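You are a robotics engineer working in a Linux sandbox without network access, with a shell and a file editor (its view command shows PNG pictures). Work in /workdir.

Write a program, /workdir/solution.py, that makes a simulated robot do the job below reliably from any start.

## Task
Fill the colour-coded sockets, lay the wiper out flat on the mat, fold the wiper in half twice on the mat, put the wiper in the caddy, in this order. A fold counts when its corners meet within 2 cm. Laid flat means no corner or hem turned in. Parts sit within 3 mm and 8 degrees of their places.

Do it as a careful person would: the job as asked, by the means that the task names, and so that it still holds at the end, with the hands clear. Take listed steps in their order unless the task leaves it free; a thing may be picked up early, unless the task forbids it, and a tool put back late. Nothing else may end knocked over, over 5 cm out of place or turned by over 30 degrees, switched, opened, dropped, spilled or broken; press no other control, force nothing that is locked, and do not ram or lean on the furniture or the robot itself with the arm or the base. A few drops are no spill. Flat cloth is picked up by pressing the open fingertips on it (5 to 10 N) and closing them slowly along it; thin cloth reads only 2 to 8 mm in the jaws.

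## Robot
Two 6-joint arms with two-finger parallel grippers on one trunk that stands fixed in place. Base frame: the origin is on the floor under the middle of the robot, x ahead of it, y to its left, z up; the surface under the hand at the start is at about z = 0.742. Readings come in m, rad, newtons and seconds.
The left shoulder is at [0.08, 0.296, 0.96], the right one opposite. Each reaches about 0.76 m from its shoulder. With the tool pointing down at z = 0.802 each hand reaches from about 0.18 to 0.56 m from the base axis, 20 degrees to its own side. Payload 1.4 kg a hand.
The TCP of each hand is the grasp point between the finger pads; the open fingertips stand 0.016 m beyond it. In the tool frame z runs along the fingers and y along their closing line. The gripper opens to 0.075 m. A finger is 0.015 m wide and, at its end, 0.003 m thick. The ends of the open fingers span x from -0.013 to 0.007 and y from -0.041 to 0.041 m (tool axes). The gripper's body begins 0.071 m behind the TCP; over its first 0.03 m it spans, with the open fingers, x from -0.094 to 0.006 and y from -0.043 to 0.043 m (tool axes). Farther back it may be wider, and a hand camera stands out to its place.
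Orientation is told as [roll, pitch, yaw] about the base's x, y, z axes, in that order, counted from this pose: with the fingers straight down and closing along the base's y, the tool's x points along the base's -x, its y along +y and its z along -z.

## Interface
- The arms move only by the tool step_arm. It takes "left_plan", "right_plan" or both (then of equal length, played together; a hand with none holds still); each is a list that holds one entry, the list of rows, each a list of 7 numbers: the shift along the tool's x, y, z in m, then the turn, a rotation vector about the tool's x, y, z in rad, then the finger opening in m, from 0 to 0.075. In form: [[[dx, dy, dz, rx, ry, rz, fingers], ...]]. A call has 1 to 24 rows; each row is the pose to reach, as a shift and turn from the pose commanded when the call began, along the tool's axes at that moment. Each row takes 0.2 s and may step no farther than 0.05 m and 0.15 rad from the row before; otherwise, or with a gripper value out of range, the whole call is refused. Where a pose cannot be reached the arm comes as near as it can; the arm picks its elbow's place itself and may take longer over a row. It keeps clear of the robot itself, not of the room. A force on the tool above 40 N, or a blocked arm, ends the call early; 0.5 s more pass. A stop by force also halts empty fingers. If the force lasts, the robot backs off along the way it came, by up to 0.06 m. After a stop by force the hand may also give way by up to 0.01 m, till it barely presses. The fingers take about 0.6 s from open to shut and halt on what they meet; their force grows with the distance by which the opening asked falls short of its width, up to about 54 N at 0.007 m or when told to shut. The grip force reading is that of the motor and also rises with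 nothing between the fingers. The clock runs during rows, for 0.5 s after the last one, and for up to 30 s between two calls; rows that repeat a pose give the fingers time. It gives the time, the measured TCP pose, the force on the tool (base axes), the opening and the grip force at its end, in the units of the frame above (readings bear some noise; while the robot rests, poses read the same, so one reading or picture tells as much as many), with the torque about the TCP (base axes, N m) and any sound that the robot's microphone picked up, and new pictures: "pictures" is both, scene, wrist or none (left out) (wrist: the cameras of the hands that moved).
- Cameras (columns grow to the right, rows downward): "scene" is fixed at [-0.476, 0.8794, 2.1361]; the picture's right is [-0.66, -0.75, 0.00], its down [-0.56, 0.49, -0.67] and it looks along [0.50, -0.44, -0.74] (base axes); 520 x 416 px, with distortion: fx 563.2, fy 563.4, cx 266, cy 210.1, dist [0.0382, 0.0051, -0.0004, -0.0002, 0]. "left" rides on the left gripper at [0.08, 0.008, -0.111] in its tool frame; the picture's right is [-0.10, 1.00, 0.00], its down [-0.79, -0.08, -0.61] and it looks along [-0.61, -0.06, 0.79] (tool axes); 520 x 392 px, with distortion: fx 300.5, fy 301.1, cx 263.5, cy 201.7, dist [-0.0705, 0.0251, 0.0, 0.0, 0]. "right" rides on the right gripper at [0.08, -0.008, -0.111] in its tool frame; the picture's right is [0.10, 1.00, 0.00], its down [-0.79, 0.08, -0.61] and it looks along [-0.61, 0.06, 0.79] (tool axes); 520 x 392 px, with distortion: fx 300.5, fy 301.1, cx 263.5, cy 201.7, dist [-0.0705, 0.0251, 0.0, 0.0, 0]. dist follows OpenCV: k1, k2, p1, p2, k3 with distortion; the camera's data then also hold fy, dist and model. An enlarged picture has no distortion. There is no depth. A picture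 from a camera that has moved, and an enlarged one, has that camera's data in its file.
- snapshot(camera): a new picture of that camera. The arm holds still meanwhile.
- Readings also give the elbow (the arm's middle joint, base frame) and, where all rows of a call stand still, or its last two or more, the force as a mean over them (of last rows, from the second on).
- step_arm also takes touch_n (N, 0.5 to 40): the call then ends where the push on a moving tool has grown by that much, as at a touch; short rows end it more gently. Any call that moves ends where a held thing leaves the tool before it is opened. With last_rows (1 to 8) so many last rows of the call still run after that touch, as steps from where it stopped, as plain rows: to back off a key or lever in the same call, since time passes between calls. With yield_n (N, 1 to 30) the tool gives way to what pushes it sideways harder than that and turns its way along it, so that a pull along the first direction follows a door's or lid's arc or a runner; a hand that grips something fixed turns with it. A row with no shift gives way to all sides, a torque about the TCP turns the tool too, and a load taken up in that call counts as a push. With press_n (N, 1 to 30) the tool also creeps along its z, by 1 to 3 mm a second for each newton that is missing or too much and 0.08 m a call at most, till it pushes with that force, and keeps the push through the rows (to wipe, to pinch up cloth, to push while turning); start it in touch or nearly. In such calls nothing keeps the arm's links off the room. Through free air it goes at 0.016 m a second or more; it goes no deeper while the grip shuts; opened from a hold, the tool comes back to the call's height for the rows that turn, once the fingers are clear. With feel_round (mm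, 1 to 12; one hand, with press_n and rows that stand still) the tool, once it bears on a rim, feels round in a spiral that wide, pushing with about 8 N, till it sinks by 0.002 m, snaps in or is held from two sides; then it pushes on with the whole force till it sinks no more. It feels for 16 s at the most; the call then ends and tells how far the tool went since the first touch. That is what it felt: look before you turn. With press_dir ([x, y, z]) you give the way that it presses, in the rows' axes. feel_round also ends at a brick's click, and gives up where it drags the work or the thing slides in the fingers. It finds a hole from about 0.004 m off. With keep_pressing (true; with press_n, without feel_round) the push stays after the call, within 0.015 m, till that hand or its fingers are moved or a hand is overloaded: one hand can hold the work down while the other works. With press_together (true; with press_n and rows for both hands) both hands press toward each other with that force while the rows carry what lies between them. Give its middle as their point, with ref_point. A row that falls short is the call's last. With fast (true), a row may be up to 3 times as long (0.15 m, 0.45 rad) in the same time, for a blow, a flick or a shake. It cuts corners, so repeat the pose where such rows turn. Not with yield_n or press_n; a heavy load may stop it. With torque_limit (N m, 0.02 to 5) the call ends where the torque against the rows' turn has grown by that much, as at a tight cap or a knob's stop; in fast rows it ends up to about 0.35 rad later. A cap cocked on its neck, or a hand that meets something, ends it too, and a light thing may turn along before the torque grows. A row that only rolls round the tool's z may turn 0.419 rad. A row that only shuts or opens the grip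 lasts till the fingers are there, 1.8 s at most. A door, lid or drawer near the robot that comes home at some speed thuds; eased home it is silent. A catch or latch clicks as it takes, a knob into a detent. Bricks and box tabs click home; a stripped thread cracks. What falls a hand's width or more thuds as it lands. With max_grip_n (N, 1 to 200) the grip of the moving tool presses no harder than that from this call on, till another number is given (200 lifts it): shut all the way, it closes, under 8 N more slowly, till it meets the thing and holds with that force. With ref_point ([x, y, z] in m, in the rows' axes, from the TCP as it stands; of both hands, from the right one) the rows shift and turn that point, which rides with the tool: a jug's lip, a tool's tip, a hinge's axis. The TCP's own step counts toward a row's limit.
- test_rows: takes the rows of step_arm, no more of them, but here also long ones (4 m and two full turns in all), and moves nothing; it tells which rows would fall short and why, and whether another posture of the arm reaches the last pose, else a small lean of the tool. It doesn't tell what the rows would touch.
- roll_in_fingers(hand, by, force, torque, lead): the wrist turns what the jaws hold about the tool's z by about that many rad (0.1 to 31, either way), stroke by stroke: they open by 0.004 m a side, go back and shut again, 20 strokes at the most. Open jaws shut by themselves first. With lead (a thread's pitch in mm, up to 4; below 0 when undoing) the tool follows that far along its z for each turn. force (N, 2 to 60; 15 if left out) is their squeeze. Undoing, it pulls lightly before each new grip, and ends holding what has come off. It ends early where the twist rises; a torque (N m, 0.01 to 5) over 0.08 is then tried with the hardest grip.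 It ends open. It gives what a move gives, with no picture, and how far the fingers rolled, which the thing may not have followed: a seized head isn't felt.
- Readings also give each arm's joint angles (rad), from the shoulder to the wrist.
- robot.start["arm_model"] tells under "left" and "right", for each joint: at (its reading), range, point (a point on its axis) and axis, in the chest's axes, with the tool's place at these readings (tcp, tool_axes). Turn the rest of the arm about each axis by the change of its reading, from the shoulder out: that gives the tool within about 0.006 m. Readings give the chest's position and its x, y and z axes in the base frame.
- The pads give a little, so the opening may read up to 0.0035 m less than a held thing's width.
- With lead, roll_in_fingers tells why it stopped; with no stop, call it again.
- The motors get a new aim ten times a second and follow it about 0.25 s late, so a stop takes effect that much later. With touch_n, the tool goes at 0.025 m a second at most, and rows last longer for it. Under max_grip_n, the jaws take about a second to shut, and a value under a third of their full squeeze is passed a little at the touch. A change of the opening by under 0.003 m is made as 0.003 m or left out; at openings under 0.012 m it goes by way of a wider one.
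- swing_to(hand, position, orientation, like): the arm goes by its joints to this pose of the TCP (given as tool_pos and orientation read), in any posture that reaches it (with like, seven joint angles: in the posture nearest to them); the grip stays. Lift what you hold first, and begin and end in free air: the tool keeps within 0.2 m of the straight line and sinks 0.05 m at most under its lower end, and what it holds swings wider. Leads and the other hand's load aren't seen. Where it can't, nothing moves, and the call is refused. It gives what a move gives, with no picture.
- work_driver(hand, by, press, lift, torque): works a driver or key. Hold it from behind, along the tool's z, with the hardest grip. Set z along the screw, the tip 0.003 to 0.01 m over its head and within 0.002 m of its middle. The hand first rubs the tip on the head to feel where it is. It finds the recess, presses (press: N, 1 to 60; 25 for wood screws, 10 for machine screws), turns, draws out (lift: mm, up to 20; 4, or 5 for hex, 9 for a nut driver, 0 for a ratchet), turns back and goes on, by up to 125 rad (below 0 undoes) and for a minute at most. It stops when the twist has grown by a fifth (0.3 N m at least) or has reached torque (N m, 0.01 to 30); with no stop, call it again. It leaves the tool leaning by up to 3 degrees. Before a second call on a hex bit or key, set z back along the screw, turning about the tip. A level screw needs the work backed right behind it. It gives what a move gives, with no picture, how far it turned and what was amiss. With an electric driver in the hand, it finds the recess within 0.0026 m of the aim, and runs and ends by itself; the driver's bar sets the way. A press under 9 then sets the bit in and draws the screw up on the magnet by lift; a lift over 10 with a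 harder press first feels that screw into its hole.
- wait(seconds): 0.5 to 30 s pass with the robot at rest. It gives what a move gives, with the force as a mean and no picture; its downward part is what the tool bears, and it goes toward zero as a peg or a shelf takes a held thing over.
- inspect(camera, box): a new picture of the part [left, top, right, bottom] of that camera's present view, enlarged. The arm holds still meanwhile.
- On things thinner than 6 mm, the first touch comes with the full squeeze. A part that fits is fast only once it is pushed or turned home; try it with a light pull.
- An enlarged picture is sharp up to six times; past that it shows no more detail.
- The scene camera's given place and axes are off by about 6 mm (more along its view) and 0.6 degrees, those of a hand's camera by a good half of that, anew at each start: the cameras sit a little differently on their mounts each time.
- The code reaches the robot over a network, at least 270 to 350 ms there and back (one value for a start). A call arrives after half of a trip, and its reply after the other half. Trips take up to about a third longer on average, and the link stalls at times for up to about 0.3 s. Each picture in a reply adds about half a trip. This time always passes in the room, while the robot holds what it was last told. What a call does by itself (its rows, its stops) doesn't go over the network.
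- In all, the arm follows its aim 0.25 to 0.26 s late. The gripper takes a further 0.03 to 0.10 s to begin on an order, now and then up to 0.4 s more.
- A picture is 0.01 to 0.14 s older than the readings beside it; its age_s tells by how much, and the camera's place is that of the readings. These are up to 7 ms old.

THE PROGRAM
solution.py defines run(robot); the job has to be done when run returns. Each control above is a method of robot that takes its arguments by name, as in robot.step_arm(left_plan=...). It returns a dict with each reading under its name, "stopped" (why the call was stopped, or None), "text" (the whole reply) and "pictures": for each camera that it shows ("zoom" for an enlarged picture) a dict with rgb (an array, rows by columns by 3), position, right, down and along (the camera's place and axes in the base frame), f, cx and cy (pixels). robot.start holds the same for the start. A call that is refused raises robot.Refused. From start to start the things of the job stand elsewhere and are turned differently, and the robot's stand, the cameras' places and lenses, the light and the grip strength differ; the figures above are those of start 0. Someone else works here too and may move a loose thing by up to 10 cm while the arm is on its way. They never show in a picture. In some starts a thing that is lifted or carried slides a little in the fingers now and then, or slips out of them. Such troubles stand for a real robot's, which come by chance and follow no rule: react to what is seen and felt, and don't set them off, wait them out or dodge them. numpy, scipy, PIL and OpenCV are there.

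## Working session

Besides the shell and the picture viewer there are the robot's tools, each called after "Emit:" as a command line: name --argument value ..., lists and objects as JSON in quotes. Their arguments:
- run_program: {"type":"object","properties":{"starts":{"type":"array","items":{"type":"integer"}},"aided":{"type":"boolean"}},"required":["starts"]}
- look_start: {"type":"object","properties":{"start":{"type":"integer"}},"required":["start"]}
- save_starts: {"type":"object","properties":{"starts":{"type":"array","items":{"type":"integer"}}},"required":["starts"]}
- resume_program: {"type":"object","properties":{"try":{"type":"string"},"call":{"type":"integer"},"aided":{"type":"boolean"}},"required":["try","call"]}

Start 0 reads:
time_s: 0.0
left_tool_pos: [0.3188, 0.2319, 0.9568]
left_orientation: [-0.004, 0.003, 0.002]
left_ft_force: [-0.7, 0.1, 0.2]
left_torque: [-0.01, -0.02, 0.0]
left_finger_gap: 0.0749
left_grasp_force: 0.1
left_joint angles: [0.218, 0.152, 0.0, 1.754, 1.239, 1.567, 0.22]
left_elbow: [0.119, 0.2869, 1.2209]
right_tool_pos: [0.2698, -0.0431, 0.9954]
right_orientation: [-0.005, 0.0, 0.002]
right_ft_force: [0.6, -0.4, -0.2]
right_torque: [0.03, -0.04, 0.01]
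right_finger_gap: 0.0749
right_grasp_force: 0.0
right_joint angles: [0.792, 0.353, 0.0, 1.347, 1.445, 1.574, 0.791]
right_elbow: [0.138, -0.2211, 1.208]
chest position: [0.0002, 0.0003, 0.96]
chest axes: [[1.0, 0.0, 0.0], [0.0, 1.0, 0.0], [0.0, 0.0, 1.0]]
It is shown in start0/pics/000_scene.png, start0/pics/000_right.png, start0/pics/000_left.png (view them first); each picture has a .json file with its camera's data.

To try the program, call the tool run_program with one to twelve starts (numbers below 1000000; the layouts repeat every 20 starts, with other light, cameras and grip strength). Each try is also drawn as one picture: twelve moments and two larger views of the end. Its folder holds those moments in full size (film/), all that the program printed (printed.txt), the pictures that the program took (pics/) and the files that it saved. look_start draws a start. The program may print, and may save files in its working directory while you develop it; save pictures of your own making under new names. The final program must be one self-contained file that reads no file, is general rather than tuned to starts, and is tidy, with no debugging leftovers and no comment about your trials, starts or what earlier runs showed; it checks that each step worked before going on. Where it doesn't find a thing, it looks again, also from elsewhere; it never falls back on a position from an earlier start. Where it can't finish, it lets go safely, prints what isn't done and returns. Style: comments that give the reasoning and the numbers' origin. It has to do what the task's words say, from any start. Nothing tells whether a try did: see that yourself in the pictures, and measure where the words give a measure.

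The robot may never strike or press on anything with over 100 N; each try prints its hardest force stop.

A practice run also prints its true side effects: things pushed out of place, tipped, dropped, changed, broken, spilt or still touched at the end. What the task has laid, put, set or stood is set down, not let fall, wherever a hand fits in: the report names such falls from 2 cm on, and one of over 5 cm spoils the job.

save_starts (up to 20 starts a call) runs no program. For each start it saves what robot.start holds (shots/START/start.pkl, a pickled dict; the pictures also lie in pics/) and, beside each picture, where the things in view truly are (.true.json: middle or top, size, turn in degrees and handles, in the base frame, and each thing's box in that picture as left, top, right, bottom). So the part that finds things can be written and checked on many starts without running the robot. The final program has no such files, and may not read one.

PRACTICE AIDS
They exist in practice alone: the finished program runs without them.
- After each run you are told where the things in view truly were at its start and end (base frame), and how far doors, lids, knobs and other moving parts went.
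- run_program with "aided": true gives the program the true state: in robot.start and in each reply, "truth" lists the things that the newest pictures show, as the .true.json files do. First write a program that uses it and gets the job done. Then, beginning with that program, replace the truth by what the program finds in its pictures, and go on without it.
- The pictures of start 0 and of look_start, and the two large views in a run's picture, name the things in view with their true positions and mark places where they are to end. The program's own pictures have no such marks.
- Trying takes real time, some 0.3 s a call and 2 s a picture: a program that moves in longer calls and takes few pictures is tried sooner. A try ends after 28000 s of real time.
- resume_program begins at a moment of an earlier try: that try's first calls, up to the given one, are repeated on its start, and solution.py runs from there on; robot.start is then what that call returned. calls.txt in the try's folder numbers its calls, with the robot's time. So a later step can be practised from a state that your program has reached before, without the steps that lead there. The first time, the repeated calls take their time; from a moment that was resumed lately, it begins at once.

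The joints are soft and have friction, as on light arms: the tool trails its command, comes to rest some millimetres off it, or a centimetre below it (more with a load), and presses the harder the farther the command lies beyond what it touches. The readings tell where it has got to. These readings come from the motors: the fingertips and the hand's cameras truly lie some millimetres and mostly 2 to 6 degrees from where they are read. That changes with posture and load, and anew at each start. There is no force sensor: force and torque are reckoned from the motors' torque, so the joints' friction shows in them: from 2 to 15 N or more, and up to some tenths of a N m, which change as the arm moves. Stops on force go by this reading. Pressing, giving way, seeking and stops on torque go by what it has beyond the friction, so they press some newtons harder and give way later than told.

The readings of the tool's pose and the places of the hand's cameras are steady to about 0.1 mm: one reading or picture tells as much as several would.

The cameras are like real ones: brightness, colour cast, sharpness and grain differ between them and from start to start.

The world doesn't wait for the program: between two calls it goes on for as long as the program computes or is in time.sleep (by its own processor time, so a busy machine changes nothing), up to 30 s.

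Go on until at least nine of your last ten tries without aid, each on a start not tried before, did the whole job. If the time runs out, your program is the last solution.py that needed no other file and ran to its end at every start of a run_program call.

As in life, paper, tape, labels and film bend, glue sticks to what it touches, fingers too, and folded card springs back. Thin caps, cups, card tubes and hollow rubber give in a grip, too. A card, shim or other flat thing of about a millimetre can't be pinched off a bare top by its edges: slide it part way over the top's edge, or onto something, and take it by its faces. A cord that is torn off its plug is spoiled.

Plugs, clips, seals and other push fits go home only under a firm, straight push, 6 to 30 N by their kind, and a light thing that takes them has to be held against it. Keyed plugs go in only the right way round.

```bash
cd /workdir; ls -laR . | head -50; cat start0/pics/*.json; nproc; free -g; python3 -c "import cv2, scipy, numpy; print(cv2.__version__, scipy.__version__, numpy.__version__)"
```

```text
.:
total 16
drwxr-xr-x  4 agent agent 4096 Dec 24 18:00 .
drwxr-xr-x 22 root  root  4096 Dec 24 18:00 ..
drwxr-xr-x  2 agent agent 4096 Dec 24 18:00 pics
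drwxr-xr-x  3 agent agent 4096 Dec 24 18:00 start0

./pics:
total 8
drwxr-xr-x 2 agent agent 4096 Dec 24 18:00 .
drwxr-xr-x 4 agent agent 4096 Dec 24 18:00 ..

./start0:
total 12
drwxr-xr-x 3 agent agent 4096 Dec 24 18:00 .
drwxr-xr-x 4 agent agent 4096 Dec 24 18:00 ..
drwxr-xr-x 2 agent agent 4096 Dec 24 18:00 pics

./start0/pics:
total 904
drwxr-xr-x 2 agent agent   4096 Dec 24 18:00 .
drwxr-xr-x 3 agent agent   4096 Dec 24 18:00 ..
-rw-r--r-- 1 agent agent    271 Jan  1  1970 000_left.json
-rw-r--r-- 1 agent agent 257013 Jan  1  1970 000_left.png
-rw-r--r-- 1 agent agent    266 Jan  1  1970 000_right.json
-rw-r--r-- 1 agent agent 305675 Jan  1  1970 000_right.png
-rw-r--r-- 1 agent agent    276 Jan  1  1970 000_scene.json
-rw-r--r-- 1 agent agent 336618 Jan  1  1970 000_scene.png
{"position": [0.2388, 0.2399, 1.0686], "right": [0.096, 0.9954, -0.0035], "down": [0.7899, -0.0741, 0.6087], "along": [0.6057, -0.0613, -0.7934], "f": 300.5, "cx": 263.5, "cy": 201.7, "fy": 301.1, "dist": [-0.0705, 0.0251, 0.0, 0.0, 0], "model": "radial", "age_s": 0.034}{"position": [0.1892, -0.0504, 1.1055], "right": [-0.1, 0.995, -0.0048], "down": [0.7871, 0.082, 0.6114], "along": [0.6087, 0.0574, -0.7913], "f": 300.5, "cx": 263.5, "cy": 201.7, "fy": 301.1, "dist": [-0.0705, 0.0251, 0.0, 0.0, 0], "model": "radial", "age_s": 0.02}{"position": [-0.476, 0.8794, 2.1361], "right": [-0.6629, -0.7487, 0.0], "down": [-0.557, 0.4933, -0.6681], "along": [0.5002, -0.4429, -0.744], "f": 563.2, "cx": 266.0, "cy": 210.1, "fy": 563.4, "dist": [0.0382, 0.0051, -0.0004, -0.0002, 0], "model": "radial", "age_s": 0.046}2
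               total        used        free      shared  buff/cache   available
Mem:               3           0           3           0           0           3
Swap:              0           0           0
4.12.0 1.16.1 2.3.5
```

View /workdir/start0/pics/000_scene.png

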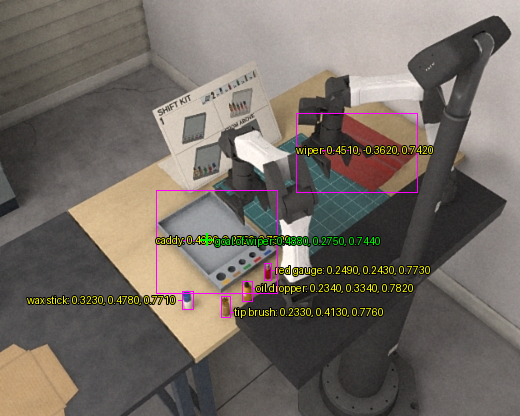

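View /workdir/start0/pics/000_right.png

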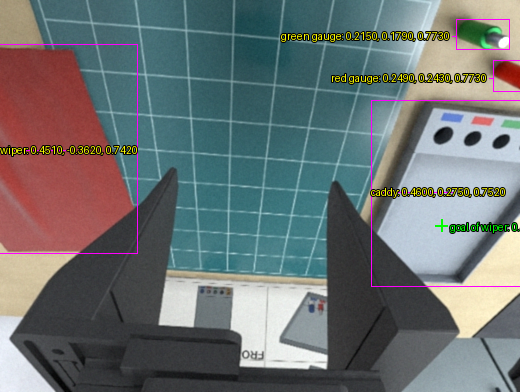

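View /workdir/start0/pics/000_left.png

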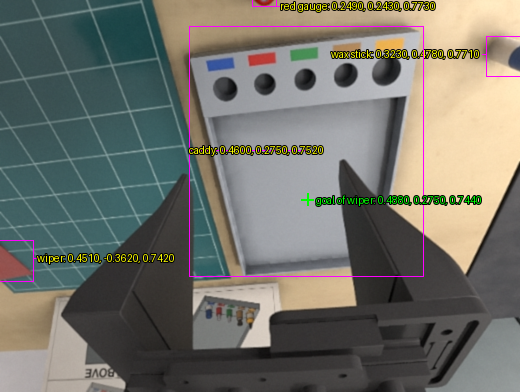

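Emit:
save_starts --starts '[0,1,2,3,4,5,6,7,8,9,10,11,12,13,14,15,16,17,18,19]'

```text
shots/0: start.pkl, pics/000_scene.true.json, pics/000_right.true.json, pics/000_left.true.json
shots/1: start.pkl, pics/000_scene.true.json, pics/000_right.true.json, pics/000_left.true.json
shots/2: start.pkl, pics/000_scene.true.json, pics/000_right.true.json, pics/000_left.true.json
shots/3: start.pkl, pics/000_scene.true.json, pics/000_right.true.json, pics/000_left.true.json
shots/4: start.pkl, pics/000_scene.true.json, pics/000_right.true.json, pics/000_left.true.json
shots/5: start.pkl, pics/000_scene.true.json, pics/000_right.true.json, pics/000_left.true.json
shots/6: start.pkl, pics/000_scene.true.json, pics/000_right.true.json, pics/000_left.true.json
shots/7: start.pkl, pics/000_scene.true.json, pics/000_right.true.json, pics/000_left.true.json
shots/8: start.pkl, pics/000_scene.true.json, pics/000_right.true.json, pics/000_left.true.json
shots/9: start.pkl, pics/000_scene.true.json, pics/000_right.true.json, pics/000_left.true.json
shots/10: start.pkl, pics/000_scene.true.json, pics/000_right.true.json, pics/000_left.true.json
shots/11: start.pkl, pics/000_scene.true.json, pics/000_right.true.json, pics/000_left.true.json
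shots/12: start.pkl, pics/000_scene.true.json, pics/000_right.true.json, pics/000_left.true.json
shots/13: start.pkl, pics/000_scene.true.json, pics/000_right.true.json, pics/000_left.true.json
shots/14: start.pkl, pics/000_scene.true.json, pics/000_right.true.json, pics/000_left.true.json
shots/15: start.pkl, pics/000_scene.true.json, pics/000_right.true.json, pics/000_left.true.json
shots/16: start.pkl, pics/000_scene.true.json, pics/000_right.true.json, pics/000_left.true.json
shots/17: start.pkl, pics/000_scene.true.json, pics/000_right.true.json, pics/000_left.true.json
shots/18: start.pkl, pics/000_scene.true.json, pics/000_right.true.json, pics/000_left.true.json
shots/19: start.pkl, pics/000_scene.true.json, pics/000_right.true.json, pics/000_left.true.json
```

Emit:
look_start --start 1

```text
time_s: 0.0
left_tool_pos: [0.2569, 0.4691, 0.9873]
left_orientation: [0.014, 0.002, 0.002]
left_ft_force: [0.7, 0.2, 0.8]
left_torque: [0.02, 0.0, 0.02]
left_finger_gap: 0.0749
left_grasp_force: 0.1
left_joint angles: [-0.606, 0.079, 0.0, 1.716, 1.34, 1.583, -0.604]
left_elbow: [0.0939, 0.323, 1.223]
right_tool_pos: [0.3142, -0.1141, 0.9569]
right_orientation: [-0.002, -0.004, 0.002]
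right_ft_force: [0.7, 0.1, -0.6]
right_torque: [-0.01, 0.01, 0.0]
right_finger_gap: 0.0749
right_grasp_force: 0.0
right_joint angles: [0.56, 0.305, 0.0, 1.562, 1.272, 1.574, 0.557]
right_elbow: [0.1441, -0.247, 1.212]
chest position: [0.0, -0.0, 0.9599]
chest axes: [[1.0, -0.0004, 0.0], [0.0004, 1.0, 0.0], [0.0, 0.0, 1.0]]
pictures: runs/002_start1/pics/000_scene.png, runs/002_start1/pics/000_right.png, runs/002_start1/pics/000_left.png
```

```bash
cd /workdir; cat shots/0/pics/000_scene.true.json; echo; cat shots/0/pics/000_left.true.json; echo; python3 -c "
import pickle
d=pickle.load(open('shots/0/start.pkl','rb'))
for k,v in d.items():
    if k=='pictures':
        for c,p in v.items(): print(c,{a:(b if a!='rgb' else b.shape) for a,b in p.items()})
    else: print(k,':',v)
"; ls -R shots/0 runs
```

```text
{"time_s": 0.0, "things": [{"name": "oil dropper", "centre": [0.234, 0.334, 0.782], "size": [0.027, 0.027, 0.084], "yaw": 131.0, "tilt": 0, "foot_top_z": [0.74, 0.824], "box": [242, 281, 252, 301]}, {"name": "tip brush", "centre": [0.233, 0.413, 0.776], "size": [0.022, 0.022, 0.072], "yaw": 118.0, "tilt": 0, "foot_top_z": [0.74, 0.812], "box": [221, 296, 230, 317]}, {"name": "green gauge", "centre": [0.215, 0.179, 0.773], "size": [0.02, 0.02, 0.065], "yaw": -56.0, "tilt": 0, "foot_top_z": [0.74, 0.805]}, {"name": "red gauge", "centre": [0.249, 0.243, 0.773], "size": [0.02, 0.02, 0.065], "yaw": -59.0, "tilt": 0, "foot_top_z": [0.74, 0.805], "box": [264, 263, 271, 280]}, {"name": "wax stick", "centre": [0.323, 0.478, 0.771], "size": [0.023, 0.023, 0.061], "yaw": -139.0, "tilt": 0, "foot_top_z": [0.74, 0.801], "box": [182, 291, 193, 309]}, {"name": "wiper", "centre": [0.451, -0.362, 0.742], "corners": [[0.298, -0.513, 0.742], [0.635, -0.481, 0.741], [0.603, -0.205,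 0.743], [0.273, -0.248, 0.744]], "top_z": 0.75, "own_corners": [[0.273, -0.248, 0.744], [0.298, -0.513, 0.742], [0.635, -0.481, 0.741], [0.603, -0.205, 0.743]], "lies_open": 0.99, "box": [296, 113, 417, 192]}, {"name": "mat", "top": [0.42, -0.07, 0.742], "size": [0.42, 0.47], "yaw": -90.0}, {"name": "caddy", "top": [0.488, 0.275, 0.744], "size": [0.2, 0.258], "yaw": -90.0}, {"name": "caddy", "centre": [0.46, 0.275, 0.752], "size": [0.216, 0.33, 0.024], "yaw": -90.0, "tilt": 0, "foot_top_z": [0.74, 0.764], "box": [156, 190, 277, 293]}]}
{"time_s": 0.0, "things": [{"name": "oil dropper", "centre": [0.234, 0.334, 0.782], "size": [0.027, 0.027, 0.084], "yaw": 131.0, "tilt": 0, "foot_top_z": [0.74, 0.824]}, {"name": "tip brush", "centre": [0.233, 0.413, 0.776], "size": [0.022, 0.022, 0.072], "yaw": 118.0, "tilt": 0, "foot_top_z": [0.74, 0.812]}, {"name": "green gauge", "centre": [0.215, 0.179, 0.773], "size": [0.02, 0.02, 0.065], "yaw": -56.0, "tilt": 0, "foot_top_z": [0.74, 0.805]}, {"name": "red gauge", "centre": [0.249, 0.243, 0.773], "size": [0.02, 0.02, 0.065], "yaw": -59.0, "tilt": 0, "foot_top_z": [0.74, 0.805], "box": [252, -5, 276, 6]}, {"name": "wax stick", "centre": [0.323, 0.478, 0.771], "size": [0.023, 0.023, 0.061], "yaw": -139.0, "tilt": 0, "foot_top_z": [0.74, 0.801], "box": [486, 36, 532, 76]}, {"name": "wiper", "centre": [0.451, -0.362, 0.742], "corners": [[0.298, -0.513, 0.742], [0.635, -0.481, 0.741], [0.603, -0.205, 0.743], [0.273, -0.248, 0.744]], "top_z": 0.75, "own_corners": [[0.273, -0.248, 0.744], [0.298, -0.513, 0.742], [0.635, -0.481, 0.741], [0.603, -0.205, 0.743]], "lies_open": 0.99, "box": [-6, 240, 33, 281]}, {"name": "mat", "top": [0.42, -0.07, 0.742], "size": [0.42, 0.47], "yaw": -90.0}, {"name": "caddy", "top": [0.488, 0.275, 0.744], "size":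 [0.2, 0.258], "yaw": -90.0}, {"name": "caddy", "centre": [0.46, 0.275, 0.752], "size": [0.216, 0.33, 0.024], "yaw": -90.0, "tilt": 0, "foot_top_z": [0.74, 0.764], "box": [189, 26, 423, 276]}]}
stopped : None
text : time_s: 0.0
left_tool_pos: [0.3188, 0.2319, 0.9568]
left_orientation: [-0.004, 0.003, 0.002]
left_ft_force: [-0.7, 0.1, 0.2]
left_torque: [-0.01, -0.02, 0.0]
left_finger_gap: 0.0749
left_grasp_force: 0.1
left_joint angles: [0.218, 0.152, 0.0, 1.754, 1.239, 1.567, 0.22]
left_elbow: [0.119, 0.2869, 1.2209]
right_tool_pos: [0.2698, -0.0431, 0.9954]
right_orientation: [-0.005, 0.0, 0.002]
right_ft_force: [0.6, -0.4, -0.2]
right_torque: [0.03, -0.04, 0.01]
right_finger_gap: 0.0749
right_grasp_force: 0.0
right_joint angles: [0.792, 0.353, 0.0, 1.347, 1.445, 1.574, 0.791]
right_elbow: [0.138, -0.2211, 1.208]
chest position: [0.0002, 0.0003, 0.96]
chest axes: [[1.0, 0.0, 0.0], [0.0, 1.0, 0.0], [0.0, 0.0, 1.0]]
time_s : 0.0
left_tool_pos : [0.3188, 0.2319, 0.9568]
left_orientation : [-0.004, 0.003, 0.002]
left_ft_force : [-0.7, 0.1, 0.2]
left_torque : [-0.01, -0.02, 0.0]
left_finger_gap : 0.0749
left_grasp_force : 0.1
left_joint angles : [0.218, 0.152, 0.0, 1.754, 1.239, 1.567, 0.22]
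left_elbow : [0.119, 0.2869, 1.2209]
right_tool_pos : [0.2698, -0.0431, 0.9954]
right_orientation : [-0.005, 0.0, 0.002]
right_ft_force : [0.6, -0.4, -0.2]
right_torque : [0.03, -0.04, 0.01]
right_finger_gap : 0.0749
right_grasp_force : 0.0
right_joint angles : [0.792, 0.353, 0.0, 1.347, 1.445, 1.574, 0.791]
right_elbow : [0.138, -0.2211, 1.208]
chest position : [0.0002, 0.0003, 0.96]
chest axes : [[1.0, 0.0, 0.0], [0.0, 1.0, 0.0], [0.0, 0.0, 1.0]]
scene {'position': array([-0.476 ,  0.8794,  2.1361]), 'right': array([-0.6629, -0.7487,  0.    ]), 'down': array([-0.557 ,  0.4933, -0.6681]), 'along': array([ 0.5002, -0.4429, -0.744 ]), 'f': 563.2, 'cx': 266.0, 'cy': 210.1, 'fy': 563.4, 'dist': array([ 0.0382,  0.0051, -0.0004, -0.0002,  0.    ]), 'model': 'radial', 'age_s': 0.046, 'rgb': (416, 520, 3)}
right {'position': array([ 0.1892, -0.0504,  1.1055]), 'right': array([-0.1   ,  0.995 , -0.0048]), 'down': array([0.7871, 0.082 , 0.6114]), 'along': array([ 0.6087,  0.0574, -0.7913]), 'f': 300.5, 'cx': 263.5, 'cy': 201.7, 'fy': 301.1, 'dist': array([-0.0705,  0.0251,  0.    ,  0.    ,  0.    ]), 'model': 'radial', 'age_s': 0.02, 'rgb': (392, 520, 3)}
left {'position': array([0.2388, 0.2399, 1.0686]), 'right': array([ 0.096 ,  0.9954, -0.0035]), 'down': array([ 0.7899, -0.0741,  0.6087]), 'along': array([ 0.6057, -0.0613, -0.7934]), 'f': 300.5, 'cx': 263.5, 'cy': 201.7, 'fy': 301.1, 'dist': array([-0.0705,  0.0251,  0.    ,  0.    ,  0.    ]), 'model': 'radial', 'age_s': 0.034, 'rgb': (392, 520, 3)}
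arm_model : {'left': {'at': [0.21886, 0.15219, 0.0, 1.75388, 1.23883, 1.56696, 0.22009], 'range': [[-2.58309, 3.01942], [-1.53589, 2.05949], [0.0, 0.0], [0.03491, 3.05433], [-1.53589, 1.53589], [0.03491, 3.10669], [-2.05949, 2.05949]], 'point': [[0.06, 0.3, -0.0409], [0.0795, 0.2956, 0.0], [0.0795, 0.2956, 0.0], [0.1186, 0.2869, 0.2609], [0.3637, 0.2324, 0.237], [0.402, 0.2239, 0.1628], [0.3633, 0.2324, 0.1277]], 'axis': [[0.0, 0.0, -1.0], [0.2171, 0.9761, 0.0], [0.0, 0.0, 0.0], [0.2171, 0.9761, 0.0], [0.2171, 0.9761, 0.0], [0.9761, -0.2171, -0.0033], [0.0041, 0.003, 1.0]], 'slides': [False, False, False, False, False, False, False], 'tcp': [0.3188, 0.2319, -0.0031], 'tool_axes': [[-1.0, -0.0012, 0.0041], [-0.0013, 1.0, -0.003], [-0.0041, -0.003, -1.0]]}, 'right': {'at': [0.79273, 0.35308, 0.0, 1.34687, 1.44496, 1.57411, 0.79011], 'range': [[-2.58309, 3.01942], [-1.53589, 2.05949], [0.0, 0.0], [0.03491, 3.05433], [-1.53589, 1.53589], [0.03491, 3.10669], [-2.05949, 2.05949]], 'point': [[0.06, -0.3, -0.0409], [0.074, -0.2857, 0.0], [0.074, -0.2857, 0.0], [0.1381, -0.2207, 0.2477], [0.3141, -0.0421, 0.2757], [0.3416, -0.0142, 0.2015], [0.3139, -0.0425, 0.1664]], 'axis': [[0.0, 0.0, 1.0], [-0.7123, 0.7019, 0.0], [0.0, 0.0, 0.0], [-0.7123, 0.7019, 0.0], [-0.7123, 0.7019, 0.0], [-0.7019, -0.7123, 0.0033], [0.0001, -0.0047, -1.0]], 'slides': [False, False, False, False, False, False, False], 'tcp': [0.2699, -0.0432, 0.0354], 'tool_axes': [[-1.0, -0.0026, -0.0001], [-0.0026, 1.0, -0.0047], [0.0001, -0.0047, -1.0]]}}
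runs:
002_start1

runs/002_start1:
pics

runs/002_start1/pics:
000_left.json
000_left.png
000_right.json
000_right.png
000_scene.json
000_scene.png

shots/0:
pics
start.pkl

shots/0/pics:
000_left.json
000_left.png
000_left.true.json
000_right.json
000_right.png
000_right.true.json
000_scene.json
000_scene.png
000_scene.true.json
```

```bash
cd /workdir; mkdir -p tmp; cat > montage.py <<'E'
import sys, cv2, numpy as np
def montage(ims, cols, scale=1.0, labels=None):
    out=[]
    h=max(i.shape[0] for i in ims); w=max(i.shape[1] for i in ims)
    for k,i in enumerate(ims):
        c=np.zeros((h,w,3),np.uint8); c[:i.shape[0],:i.shape[1]]=i
        c=cv2.resize(c,None,fx=scale,fy=scale,interpolation=cv2.INTER_AREA if scale<1 else cv2.INTER_CUBIC)
        if labels: cv2.putText(c,str(labels[k]),(4,14),0,0.45,(0,255,255),1)
        out.append(c)
    while len(out)%cols: out.append(np.zeros_like(out[0]))
    return np.vstack([np.hstack(out[i:i+cols]) for i in range(0,len(out),cols)])
if __name__=='__main__':
    o,cols,scale=sys.argv[1],int(sys.argv[2]),float(sys.argv[3])
    fs=sys.argv[4:]
    cv2.imwrite(o,montage([cv2.imread(f) for f in fs],cols,scale,['/'.join(f.split('/')[-3::2]) for f in fs]))
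E
python3 montage.py tmp/a.png 3 1 $(for i in 0 1 2 3 4 5 6 7 8; do echo shots/$i/pics/000_scene.png; done)
python3 montage.py tmp/b.png 4 0.9 $(for i in 9 10 11 12 13 14 15 16 17 18 19; do echo shots/$i/pics/000_scene.png; done)
```

```text
(no output)
```

View /workdir/tmp/a.png

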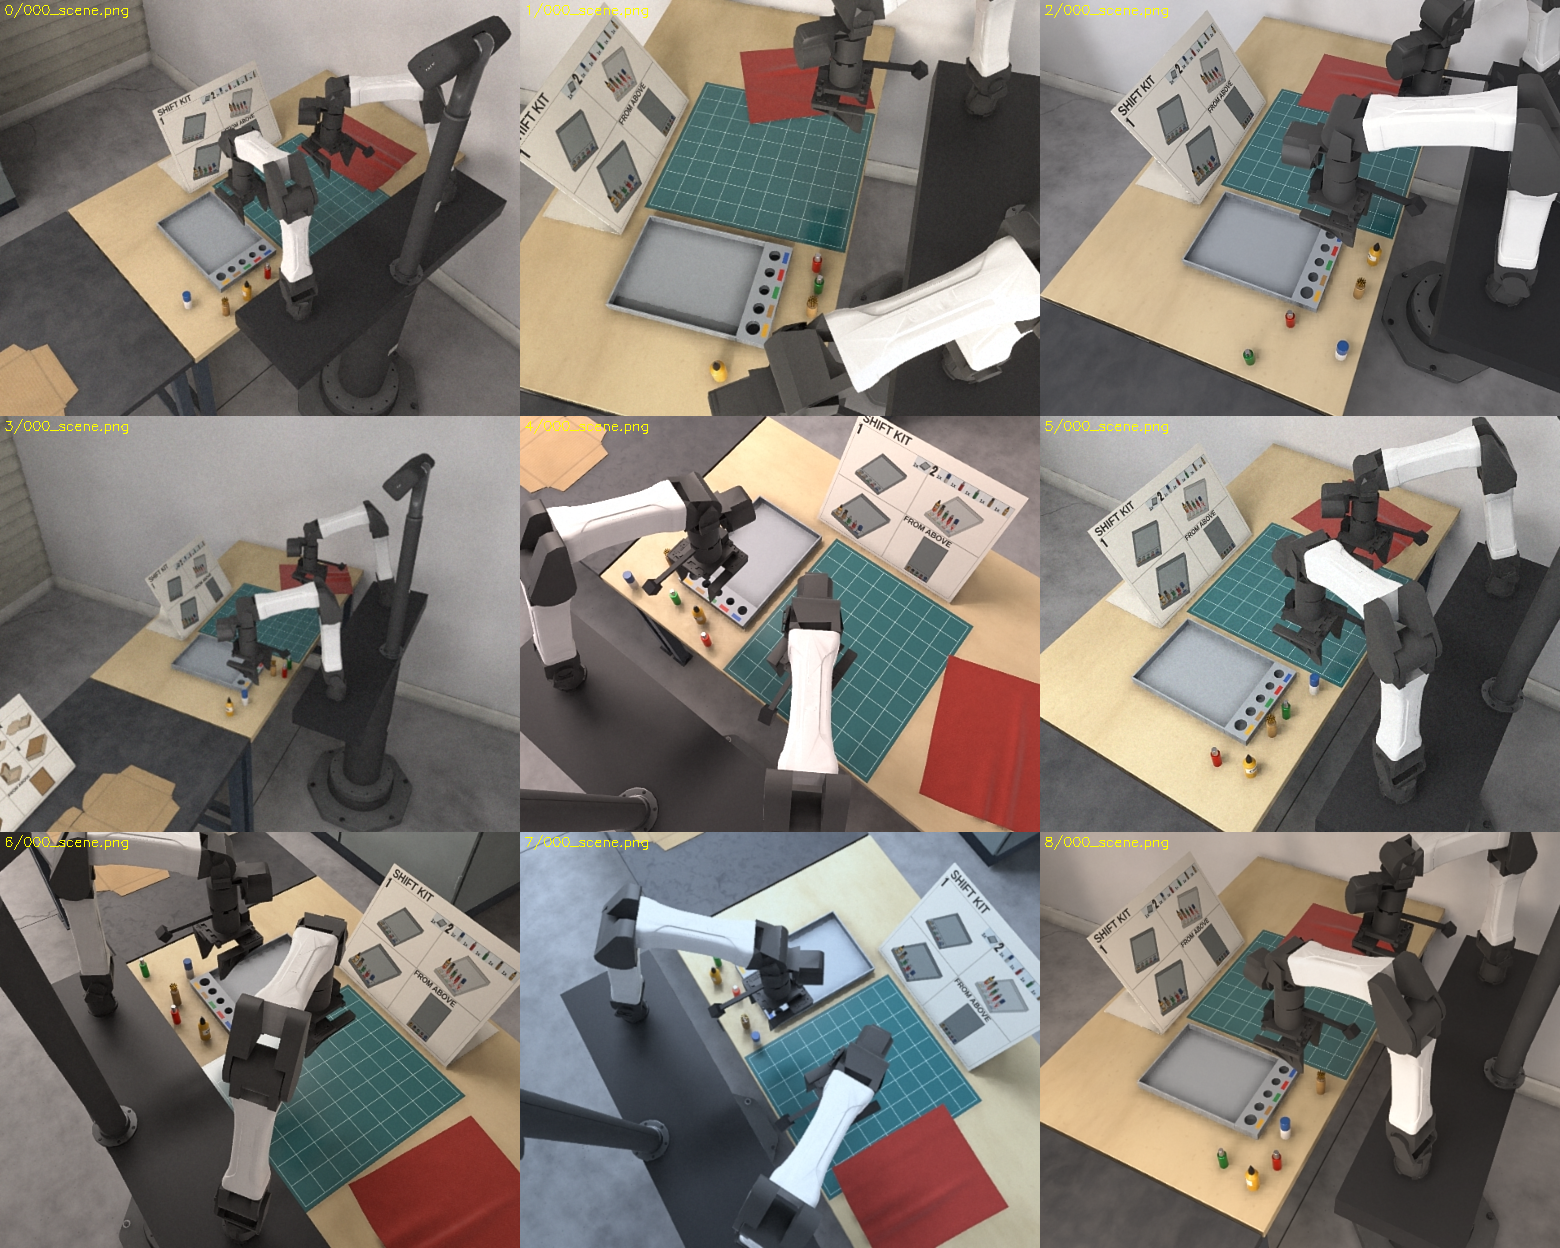

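View /workdir/tmp/b.png

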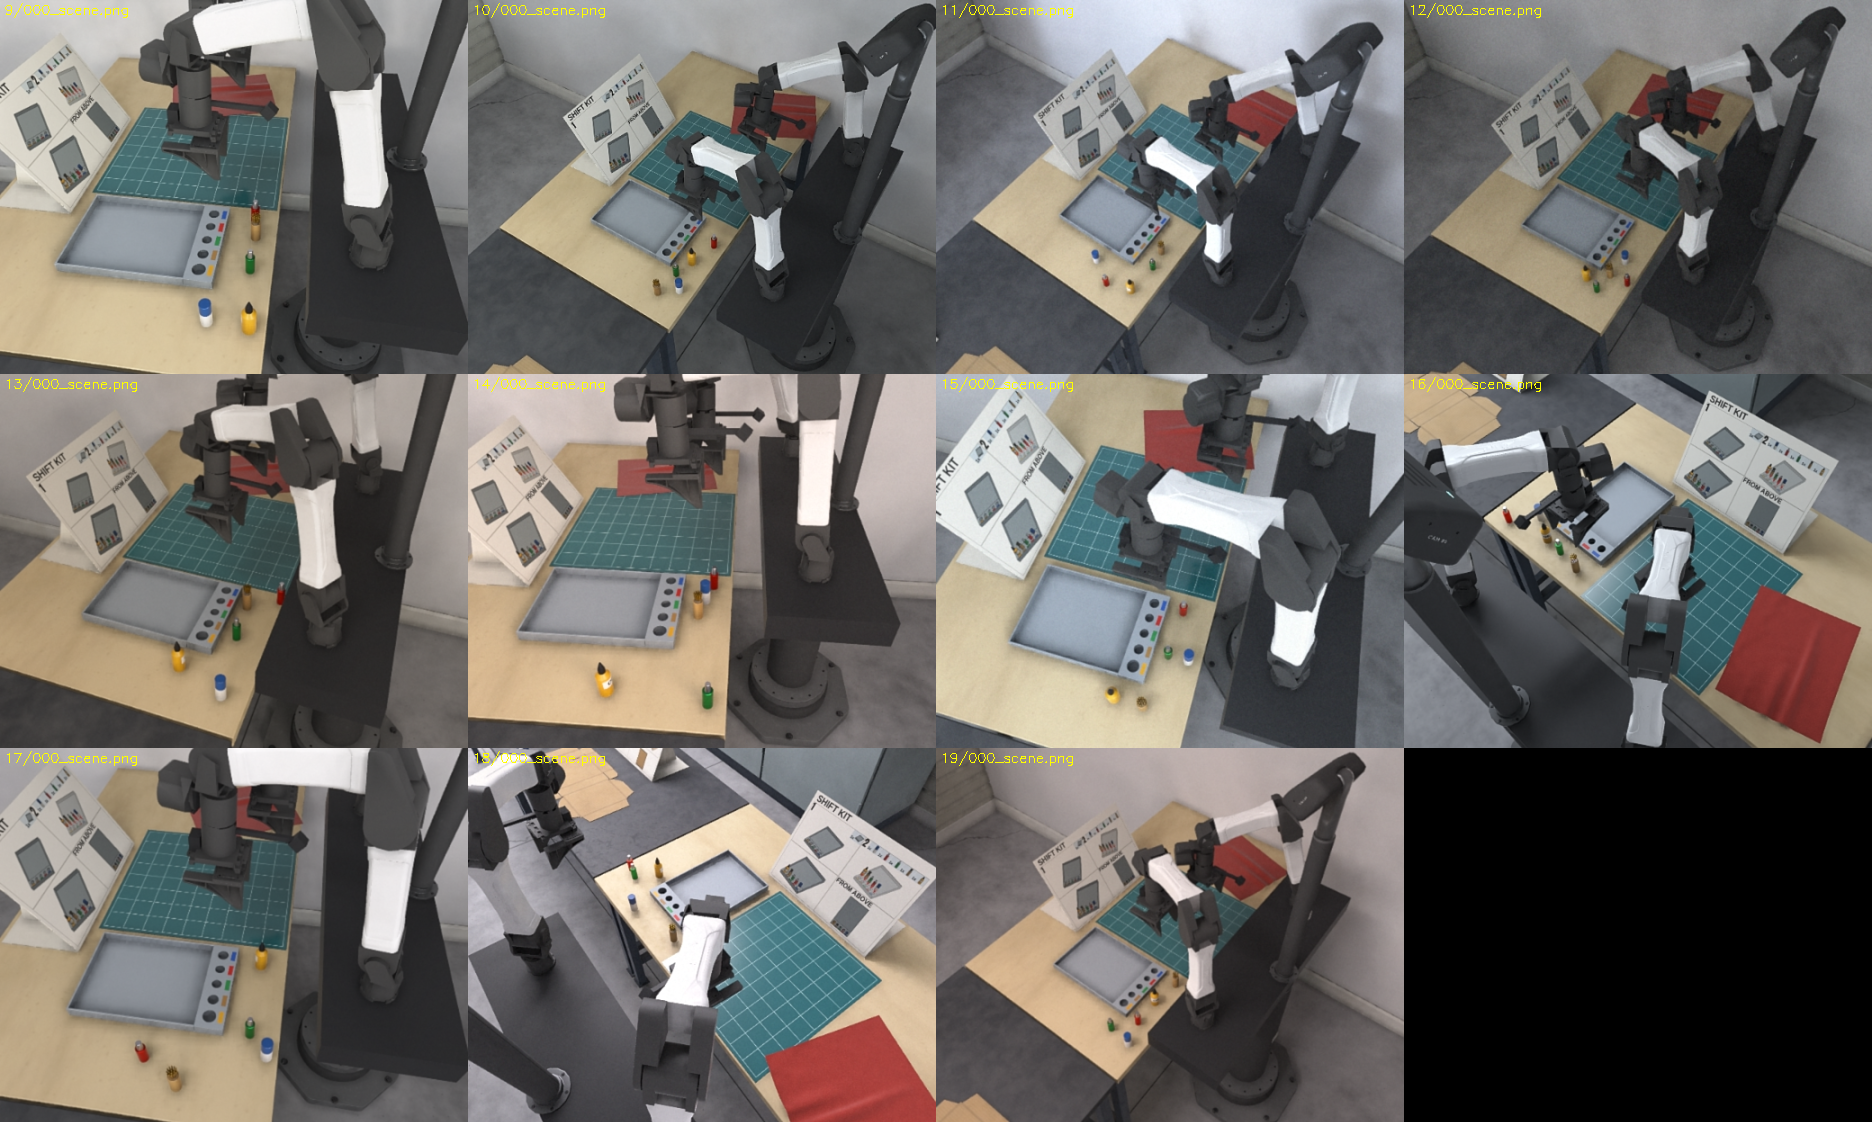

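```bash
cd /workdir; python3 -c "
import json,pickle,numpy as np
for s in range(20):
    th={}
    for c in ['scene','left','right']:
        for t in json.load(open(f'shots/{s}/pics/000_{c}.true.json'))['things']:
            th[t['name']+('_top' if 'top' in t else '')]=t
    d=pickle.load(open(f'shots/{s}/start.pkl','rb'))
    print(s,'L',d['left_tool_pos'],'R',d['right_tool_pos'],'chest',d['chest position'], 'cam',d['pictures']['scene']['position'],d['pictures']['scene']['f'],d['pictures']['left']['f'])
    print('   mat',th['mat_top']['top'],th['mat_top']['yaw'],th['mat_top']['size'],'caddy',th['caddy']['centre'],th['caddy']['yaw'],th['caddy']['size'])
    print('   wiper',th['wiper']['own_corners'],th['wiper']['top_z'],th['wiper']['lies_open'])
    print('   ',[(k[:3],th[k]['centre'][:2]) for k in th if k not in('mat_top','caddy','caddy_top','wiper')])
"
```

```text
0 L [0.3188, 0.2319, 0.9568] R [0.2698, -0.0431, 0.9954] chest [0.0002, 0.0003, 0.96] cam [-0.476   0.8794  2.1361] 563.2 300.5
   mat [0.42, -0.07, 0.742] -90.0 [0.42, 0.47] caddy [0.46, 0.275, 0.752] -90.0 [0.216, 0.33, 0.024]
   wiper [[0.273, -0.248, 0.744], [0.298, -0.513, 0.742], [0.635, -0.481, 0.741], [0.603, -0.205, 0.743]] 0.75 0.99
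    [('oil', [0.234, 0.334]), ('tip', [0.233, 0.413]), ('gre', [0.215, 0.179]), ('red', [0.249, 0.243]), ('wax', [0.323, 0.478])]
1 L [0.2569, 0.4691, 0.9873] R [0.3142, -0.1141, 0.9569] chest [0.0, -0.0, 0.9599] cam [0.2921 0.5674 1.661 ] 473.5 300.5
   mat [0.52, -0.12, 0.742] -90.0 [0.42, 0.47] caddy [0.56, 0.225, 0.752] -90.0 [0.216, 0.33, 0.024]
   wiper [[0.289, -0.349, 0.742], [0.388, -0.597, 0.742], [0.702, -0.471, 0.741], [0.594, -0.214, 0.743]] 0.75 0.99
    [('oil', [0.465, 0.4]), ('tip', [0.326, 0.24]), ('gre', [0.323, 0.188]), ('red', [0.338, 0.142]), ('wax', [0.365, 0.359])]
2 L [0.3582, 0.3263, 0.9574] R [0.2734, -0.0069, 0.9561] chest [-0.0, -0.0001, 0.96] cam [0.308  0.7554 1.6056] 416.5 300.5
   mat [0.52, -0.02, 0.742] -90.0 [0.42, 0.47] caddy [0.56, 0.325, 0.752] -90.0 [0.216, 0.33, 0.024]
   wiper [[0.347, -0.192, 0.744], [0.351, -0.458, 0.742], [0.689, -0.453, 0.741], [0.68, -0.175, 0.743]] 0.75 1.0
    [('oil', [0.315, 0.266]), ('tip', [0.323, 0.36]), ('gre', [0.486, 0.575]), ('red', [0.439, 0.475]), ('wax', [0.318, 0.498])]
3 L [0.2557, 0.4677, 1.0033] R [0.3044, -0.1378, 0.9577] chest [0.0, 0.0, 0.96] cam [-0.3459  1.6381  2.2148] 563.2 300.5
   mat [0.52, -0.12, 0.742] -90.0 [0.42, 0.47] caddy [0.56, 0.225, 0.752] -90.0 [0.216, 0.33, 0.024]
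   wiper [[0.256, -0.465, 0.739], [0.374, -0.699, 0.745], [0.678, -0.553, 0.741], [0.549, -0.306, 0.743]] 0.75 0.99
    [('oil', [0.399, 0.446]), ('tip', [0.348, 0.194]), ('gre', [0.309, 0.132]), ('red', [0.306, 0.184]), ('wax', [0.375, 0.376])]
4 L [0.3547, 0.1788, 0.9566] R [0.3139, -0.1149, 0.986] chest [-0.0001, -0.0001, 0.9601] cam [ 0.1365 -0.2291  1.8061] 455.8 300.5
   mat [0.52, -0.12, 0.742] -90.0 [0.42, 0.47] caddy [0.56, 0.225, 0.752] -90.0 [0.216, 0.33, 0.024]
   wiper [[0.338, -0.429, 0.742], [0.418, -0.684, 0.742], [0.74, -0.583, 0.741], [0.652, -0.319, 0.743]] 0.75 0.99
    [('oil', [0.351, 0.219]), ('tip', [0.422, 0.38]), ('gre', [0.35, 0.3]), ('red', [0.314, 0.163]), ('wax', [0.316, 0.418])]
5 L [0.2947, 0.1568, 0.9783] R [0.3146, -0.1085, 0.9571] chest [-0.0001, 0.0002, 0.9599] cam [-0.0091  0.7709  1.8821] 563.2 300.5
   mat [0.52, -0.12, 0.742] -90.0 [0.42, 0.47] caddy [0.56, 0.225, 0.752] -90.0 [0.216, 0.33, 0.024]
   wiper [[0.388, -0.305, 0.745], [0.323, -0.563, 0.742], [0.651, -0.646, 0.741], [0.714, -0.375, 0.741]] 0.75 0.99
    [('oil', [0.352, 0.379]), ('tip', [0.363, 0.277]), ('gre', [0.36, 0.222]), ('red', [0.427, 0.397]), ('wax', [0.338, 0.131])]
6 L [0.2921, 0.1619, 0.9828] R [0.3183, -0.0982, 0.9802] chest [-0.0002, -0.0002, 0.9599] cam [-0.0331 -0.5104  1.7501] 479.8 300.5
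   mat [0.42, -0.12, 0.742] -90.0 [0.42, 0.47] caddy [0.46, 0.225, 0.752] -90.0 [0.216, 0.33, 0.024]
   wiper [[0.296, -0.335, 0.742], [0.258, -0.599, 0.742], [0.592, -0.647, 0.741], [0.627, -0.371, 0.741]] 0.749 0.99
    [('oil', [0.244, 0.164]), ('tip', [0.238, 0.301]), ('gre', [0.215, 0.439]), ('red', [0.207, 0.246]), ('wax', [0.314, 0.366])]
7 L [0.3134, 0.1058, 0.9572] R [0.3017, -0.1423, 0.9842] chest [0.0, 0.0003, 0.96] cam [ 0.1851 -0.214   1.8506] 427.9 300.5
   mat [0.47, -0.12, 0.742] -90.0 [0.42, 0.47] caddy [0.51, 0.225, 0.752] -90.0 [0.216, 0.33, 0.024]
   wiper [[0.281, -0.269, 0.744], [0.26, -0.535, 0.742], [0.597, -0.562, 0.741], [0.614, -0.284, 0.743]] 0.75 0.99
    [('oil', [0.282, 0.323]), ('tip', [0.286, 0.163]), ('gre', [0.31, 0.366]), ('red', [0.308, 0.251]), ('wax', [0.287, 0.109])]
8 L [0.3267, 0.2196, 0.9566] R [0.2559, -0.0894, 1.0039] chest [0.0001, -0.0, 0.9599] cam [0.0043 0.874  1.8514] 563.2 300.5
   mat [0.52, -0.12, 0.742] -90.0 [0.42, 0.47] caddy [0.56, 0.225, 0.752] -90.0 [0.216, 0.33, 0.024]
   wiper [[0.34, -0.255, 0.744], [0.339, -0.522, 0.742], [0.676, -0.524, 0.741], [0.674, -0.246, 0.743]] 0.75 0.99
    [('oil', [0.349, 0.432]), ('tip', [0.327, 0.147]), ('gre', [0.431, 0.418]), ('red', [0.324, 0.371]), ('wax', [0.345, 0.293])]
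9 L [0.3465, 0.1911, 0.958] R [0.352, -0.1731, 0.9571] chest [0.0001, 0.0, 0.96] cam [0.2042 0.8184 1.4497] 464.5 300.5
   mat [0.47, -0.12, 0.742] -90.0 [0.42, 0.47] caddy [0.51, 0.225, 0.752] -90.0 [0.216, 0.33, 0.024]
   wiper [[0.275, -0.359, 0.742], [0.339, -0.618, 0.742], [0.667, -0.537, 0.741], [0.595, -0.268, 0.743]] 0.749 0.99
    [('oil', [0.262, 0.407]), ('tip', [0.276, 0.184]), ('gre', [0.277, 0.276]), ('red', [0.284, 0.132]), ('wax', [0.342, 0.405])]
10 L [0.3328, 0.213, 0.958] R [0.3053, -0.1344, 0.9575] chest [-0.0001, 0.0001, 0.96] cam [-0.1611  0.9895  2.1435] 563.2 300.5
   mat [0.52, -0.12, 0.742] -90.0 [0.42, 0.47] caddy [0.56, 0.225, 0.752] -90.0 [0.216, 0.33, 0.024]
   wiper [[0.249, -0.444, 0.72], [0.351, -0.688, 0.742], [0.66, -0.551, 0.741], [0.542, -0.299, 0.743]] 0.75 0.99
    [('oil', [0.346, 0.283]), ('tip', [0.376, 0.43]), ('gre', [0.365, 0.346]), ('red', [0.318, 0.193]), ('wax', [0.323, 0.389])]
11 L [0.294, 0.263, 1.0191] R [0.2661, -0.0564, 0.9574] chest [0.0002, 0.0001, 0.9601] cam [-0.2217  0.9282  2.2882] 563.2 300.5
   mat [0.47, -0.07, 0.742] -90.0 [0.42, 0.47] caddy [0.51, 0.275, 0.752] -90.0 [0.216, 0.33, 0.024]
   wiper [[0.229, -0.315, 0.742], [0.217, -0.582, 0.74], [0.554, -0.597, 0.741], [0.561, -0.319, 0.741]] 0.749 0.99
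    [('oil', [0.296, 0.458]), ('tip', [0.296, 0.29]), ('gre', [0.285, 0.353]), ('red', [0.377, 0.485]), ('wax', [0.456, 0.438])]
12 L [0.2755, 0.1874, 1.012] R [0.268, -0.0584, 0.9826] chest [0.0, -0.0001, 0.96] cam [-0.1774  1.0211  2.2232] 563.2 300.5
   mat [0.47, -0.07, 0.742] -90.0 [0.42, 0.47] caddy [0.51, 0.275, 0.752] -90.0 [0.216, 0.33, 0.024]
   wiper [[0.334, -0.343, 0.742], [0.362, -0.609, 0.742], [0.698, -0.572, 0.741], [0.663, -0.296, 0.741]] 0.75 0.99
    [('oil', [0.37, 0.428]), ('tip', [0.31, 0.383]), ('gre', [0.318, 0.448]), ('red', [0.246, 0.38]), ('wax', [0.295, 0.314])]
13 L [0.3038, 0.1379, 0.9577] R [0.3077, -0.1268, 0.9823] chest [-0.0, -0.0001, 0.9601] cam [-4.0000e-04  1.0202e+00  1.6240e+00] 563.2 300.5
   mat [0.42, -0.12, 0.742] -90.0 [0.42, 0.47] caddy [0.46, 0.225, 0.752] -90.0 [0.216, 0.33, 0.024]
   wiper [[0.231, -0.427, 0.742], [0.342, -0.67, 0.742], [0.649, -0.529, 0.741], [0.529, -0.279, 0.743]] 0.75 0.99
    [('oil', [0.348, 0.388]), ('tip', [0.267, 0.164]), ('gre', [0.259, 0.267]), ('red', [0.194, 0.119]), ('wax', [0.236, 0.429])]
14 L [0.3058, 0.2494, 1.0133] R [0.2721, -0.006, 0.9568] chest [-0.0001, 0.0001, 0.9601] cam [0.2367 0.9816 1.4248] 458.1 300.5
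   mat [0.47, -0.02, 0.742] -90.0 [0.42, 0.47] caddy [0.51, 0.325, 0.752] -90.0 [0.216, 0.33, 0.024]
   wiper [[0.297, -0.258, 0.742], [0.355, -0.518, 0.742], [0.685, -0.446, 0.741], [0.62, -0.176, 0.743]] 0.75 0.99
    [('oil', [0.457, 0.541]), ('tip', [0.304, 0.335]), ('gre', [0.265, 0.554]), ('red', [0.275, 0.235]), ('wax', [0.292, 0.285])]
15 L [0.3425, 0.195, 0.9574] R [0.259, -0.0825, 1.0079] chest [-0.0, 0.0001, 0.96] cam [0.2356 0.5486 1.6672] 442.7 300.5
   mat [0.47, -0.07, 0.742] -90.0 [0.42, 0.47] caddy [0.51, 0.275, 0.752] -90.0 [0.216, 0.33, 0.024]
   wiper [[0.221, -0.321, 0.742], [0.305, -0.575, 0.742], [0.626, -0.468, 0.741], [0.533, -0.206, 0.743]] 0.75 0.99
    [('oil', [0.399, 0.428]), ('tip', [0.332, 0.428]), ('gre', [0.31, 0.304]), ('red', [0.305, 0.19]), ('wax', [0.262, 0.303])]
16 L [0.2946, 0.1574, 1.014] R [0.3157, -0.1088, 0.9571] chest [0.0002, 0.0001, 0.9601] cam [-0.1013 -0.4575  1.9651] 563.2 300.5
   mat [0.52, -0.07, 0.742] -90.0 [0.42, 0.47] caddy [0.56, 0.275, 0.752] -90.0 [0.216, 0.33, 0.024]
   wiper [[0.324, -0.298, 0.742], [0.384, -0.558, 0.742], [0.713, -0.482, 0.741], [0.646, -0.212, 0.743]] 0.75 0.99
    [('oil', [0.355, 0.349]), ('tip', [0.338, 0.209]), ('gre', [0.349, 0.287]), ('red', [0.325, 0.49]), ('wax', [0.395, 0.424])]
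17 L [0.3307, 0.2155, 0.9969] R [0.2653, -0.0561, 0.9569] chest [0.0001, 0.0, 0.9601] cam [0.2528 0.7659 1.5196] 460.3 300.5
   mat [0.47, -0.07, 0.742] -90.0 [0.42, 0.47] caddy [0.51, 0.275, 0.752] -90.0 [0.216, 0.33, 0.024]
   wiper [[0.224, -0.386, 0.742], [0.335, -0.629, 0.742], [0.643, -0.488, 0.741], [0.522, -0.238, 0.743]] 0.75 0.99
    [('oil', [0.29, 0.194]), ('tip', [0.414, 0.497]), ('gre', [0.292, 0.372]), ('red', [0.49, 0.452]), ('wax', [0.253, 0.414])]
18 L [0.2104, 0.5137, 0.9833] R [0.2717, -0.0343, 0.9568] chest [-0.0002, -0.0002, 0.96] cam [ 0.0983 -0.3413  1.6836] 419.3 300.5Traceback (most recent call last):
  File "<string>", line 10, in <module>
    print('   mat',th['mat_top']['top'],th['mat_top']['yaw'],th['mat_top']['size'],'caddy',th['caddy']['centre'],th['caddy']['yaw'],th['caddy']['size'])
                                                                                           ~~^^^^^^^^^
KeyError: 'caddy'
```

```bash
cd /workdir; python3 montage.py tmp/a.png 3 1 $(for i in 0 1 2 3 4 5 6 7 8; do echo shots/$i/pics/000_left.png; done)
python3 -c "
import pickle
for s in range(20):
    d=pickle.load(open(f'shots/{s}/start.pkl','rb'))
    p=d['pictures']
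    print(s,p['left']['cx'],p['left']['cy'],p['left']['fy'],p['left']['dist'],p['scene']['dist'],p['scene']['model'],p['scene']['rgb'].shape)
"
```

```text
0 263.5 201.7 301.1 [-0.0705  0.0251  0.      0.      0.    ] [ 0.0382  0.0051 -0.0004 -0.0002  0.    ] radial (416, 520, 3)
1 263.5 201.7 301.1 [-0.0705  0.0251  0.      0.      0.    ] [ 0.0382  0.0051 -0.0004 -0.0002  0.    ] radial (416, 520, 3)
2 263.5 201.7 301.1 [-0.0705  0.0251  0.      0.      0.    ] [ 0.0382  0.0051 -0.0004 -0.0002  0.    ] radial (416, 520, 3)
3 263.5 201.7 301.1 [-0.0705  0.0251  0.      0.      0.    ] [ 0.0382  0.0051 -0.0004 -0.0002  0.    ] radial (416, 520, 3)
4 263.5 201.7 301.1 [-0.0705  0.0251  0.      0.      0.    ] [ 0.0382  0.0051 -0.0004 -0.0002  0.    ] radial (416, 520, 3)
5 263.5 201.7 301.1 [-0.0705  0.0251  0.      0.      0.    ] [ 0.0382  0.0051 -0.0004 -0.0002  0.    ] radial (416, 520, 3)
6 263.5 201.7 301.1 [-0.0705  0.0251  0.      0.      0.    ] [ 0.0382  0.0051 -0.0004 -0.0002  0.    ] radial (416, 520, 3)
7 263.5 201.7 301.1 [-0.0705  0.0251  0.      0.      0.    ] [ 0.0382  0.0051 -0.0004 -0.0002  0.    ] radial (416, 520, 3)
8 263.5 201.7 301.1 [-0.0705  0.0251  0.      0.      0.    ] [ 0.0382  0.0051 -0.0004 -0.0002  0.    ] radial (416, 520, 3)
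9 263.5 201.7 301.1 [-0.0705  0.0251  0.      0.      0.    ] [ 0.0382  0.0051 -0.0004 -0.0002  0.    ] radial (416, 520, 3)
10 263.5 201.7 301.1 [-0.0705  0.0251  0.      0.      0.    ] [ 0.0382  0.0051 -0.0004 -0.0002  0.    ] radial (416, 520, 3)
11 263.5 201.7 301.1 [-0.0705  0.0251  0.      0.      0.    ] [ 0.0382  0.0051 -0.0004 -0.0002  0.    ] radial (416, 520, 3)
12 263.5 201.7 301.1 [-0.0705  0.0251  0.      0.      0.    ] [ 0.0382  0.0051 -0.0004 -0.0002  0.    ] radial (416, 520, 3)
13 263.5 201.7 301.1 [-0.0705  0.0251  0.      0.      0.    ] [ 0.0382  0.0051 -0.0004 -0.0002  0.    ] radial (416, 520, 3)
14 263.5 201.7 301.1 [-0.0705  0.0251  0.      0.      0.    ] [ 0.0382  0.0051 -0.0004 -0.0002  0.    ] radial (416, 520, 3)
15 263.5 201.7 301.1 [-0.0705  0.0251  0.      0.      0.    ] [ 0.0382  0.0051 -0.0004 -0.0002  0.    ] radial (416, 520, 3)
16 263.5 201.7 301.1 [-0.0705  0.0251  0.      0.      0.    ] [ 0.0382  0.0051 -0.0004 -0.0002  0.    ] radial (416, 520, 3)
17 263.5 201.7 301.1 [-0.0705  0.0251  0.      0.      0.    ] [ 0.0382  0.0051 -0.0004 -0.0002  0.    ] radial (416, 520, 3)
18 263.5 201.7 301.1 [-0.0705  0.0251  0.      0.      0.    ] [ 0.0382  0.0051 -0.0004 -0.0002  0.    ] radial (416, 520, 3)
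19 263.5 201.7 301.1 [-0.0705  0.0251  0.      0.      0.    ] [ 0.0382  0.0051 -0.0004 -0.0002  0.    ] radial (416, 520, 3)
```

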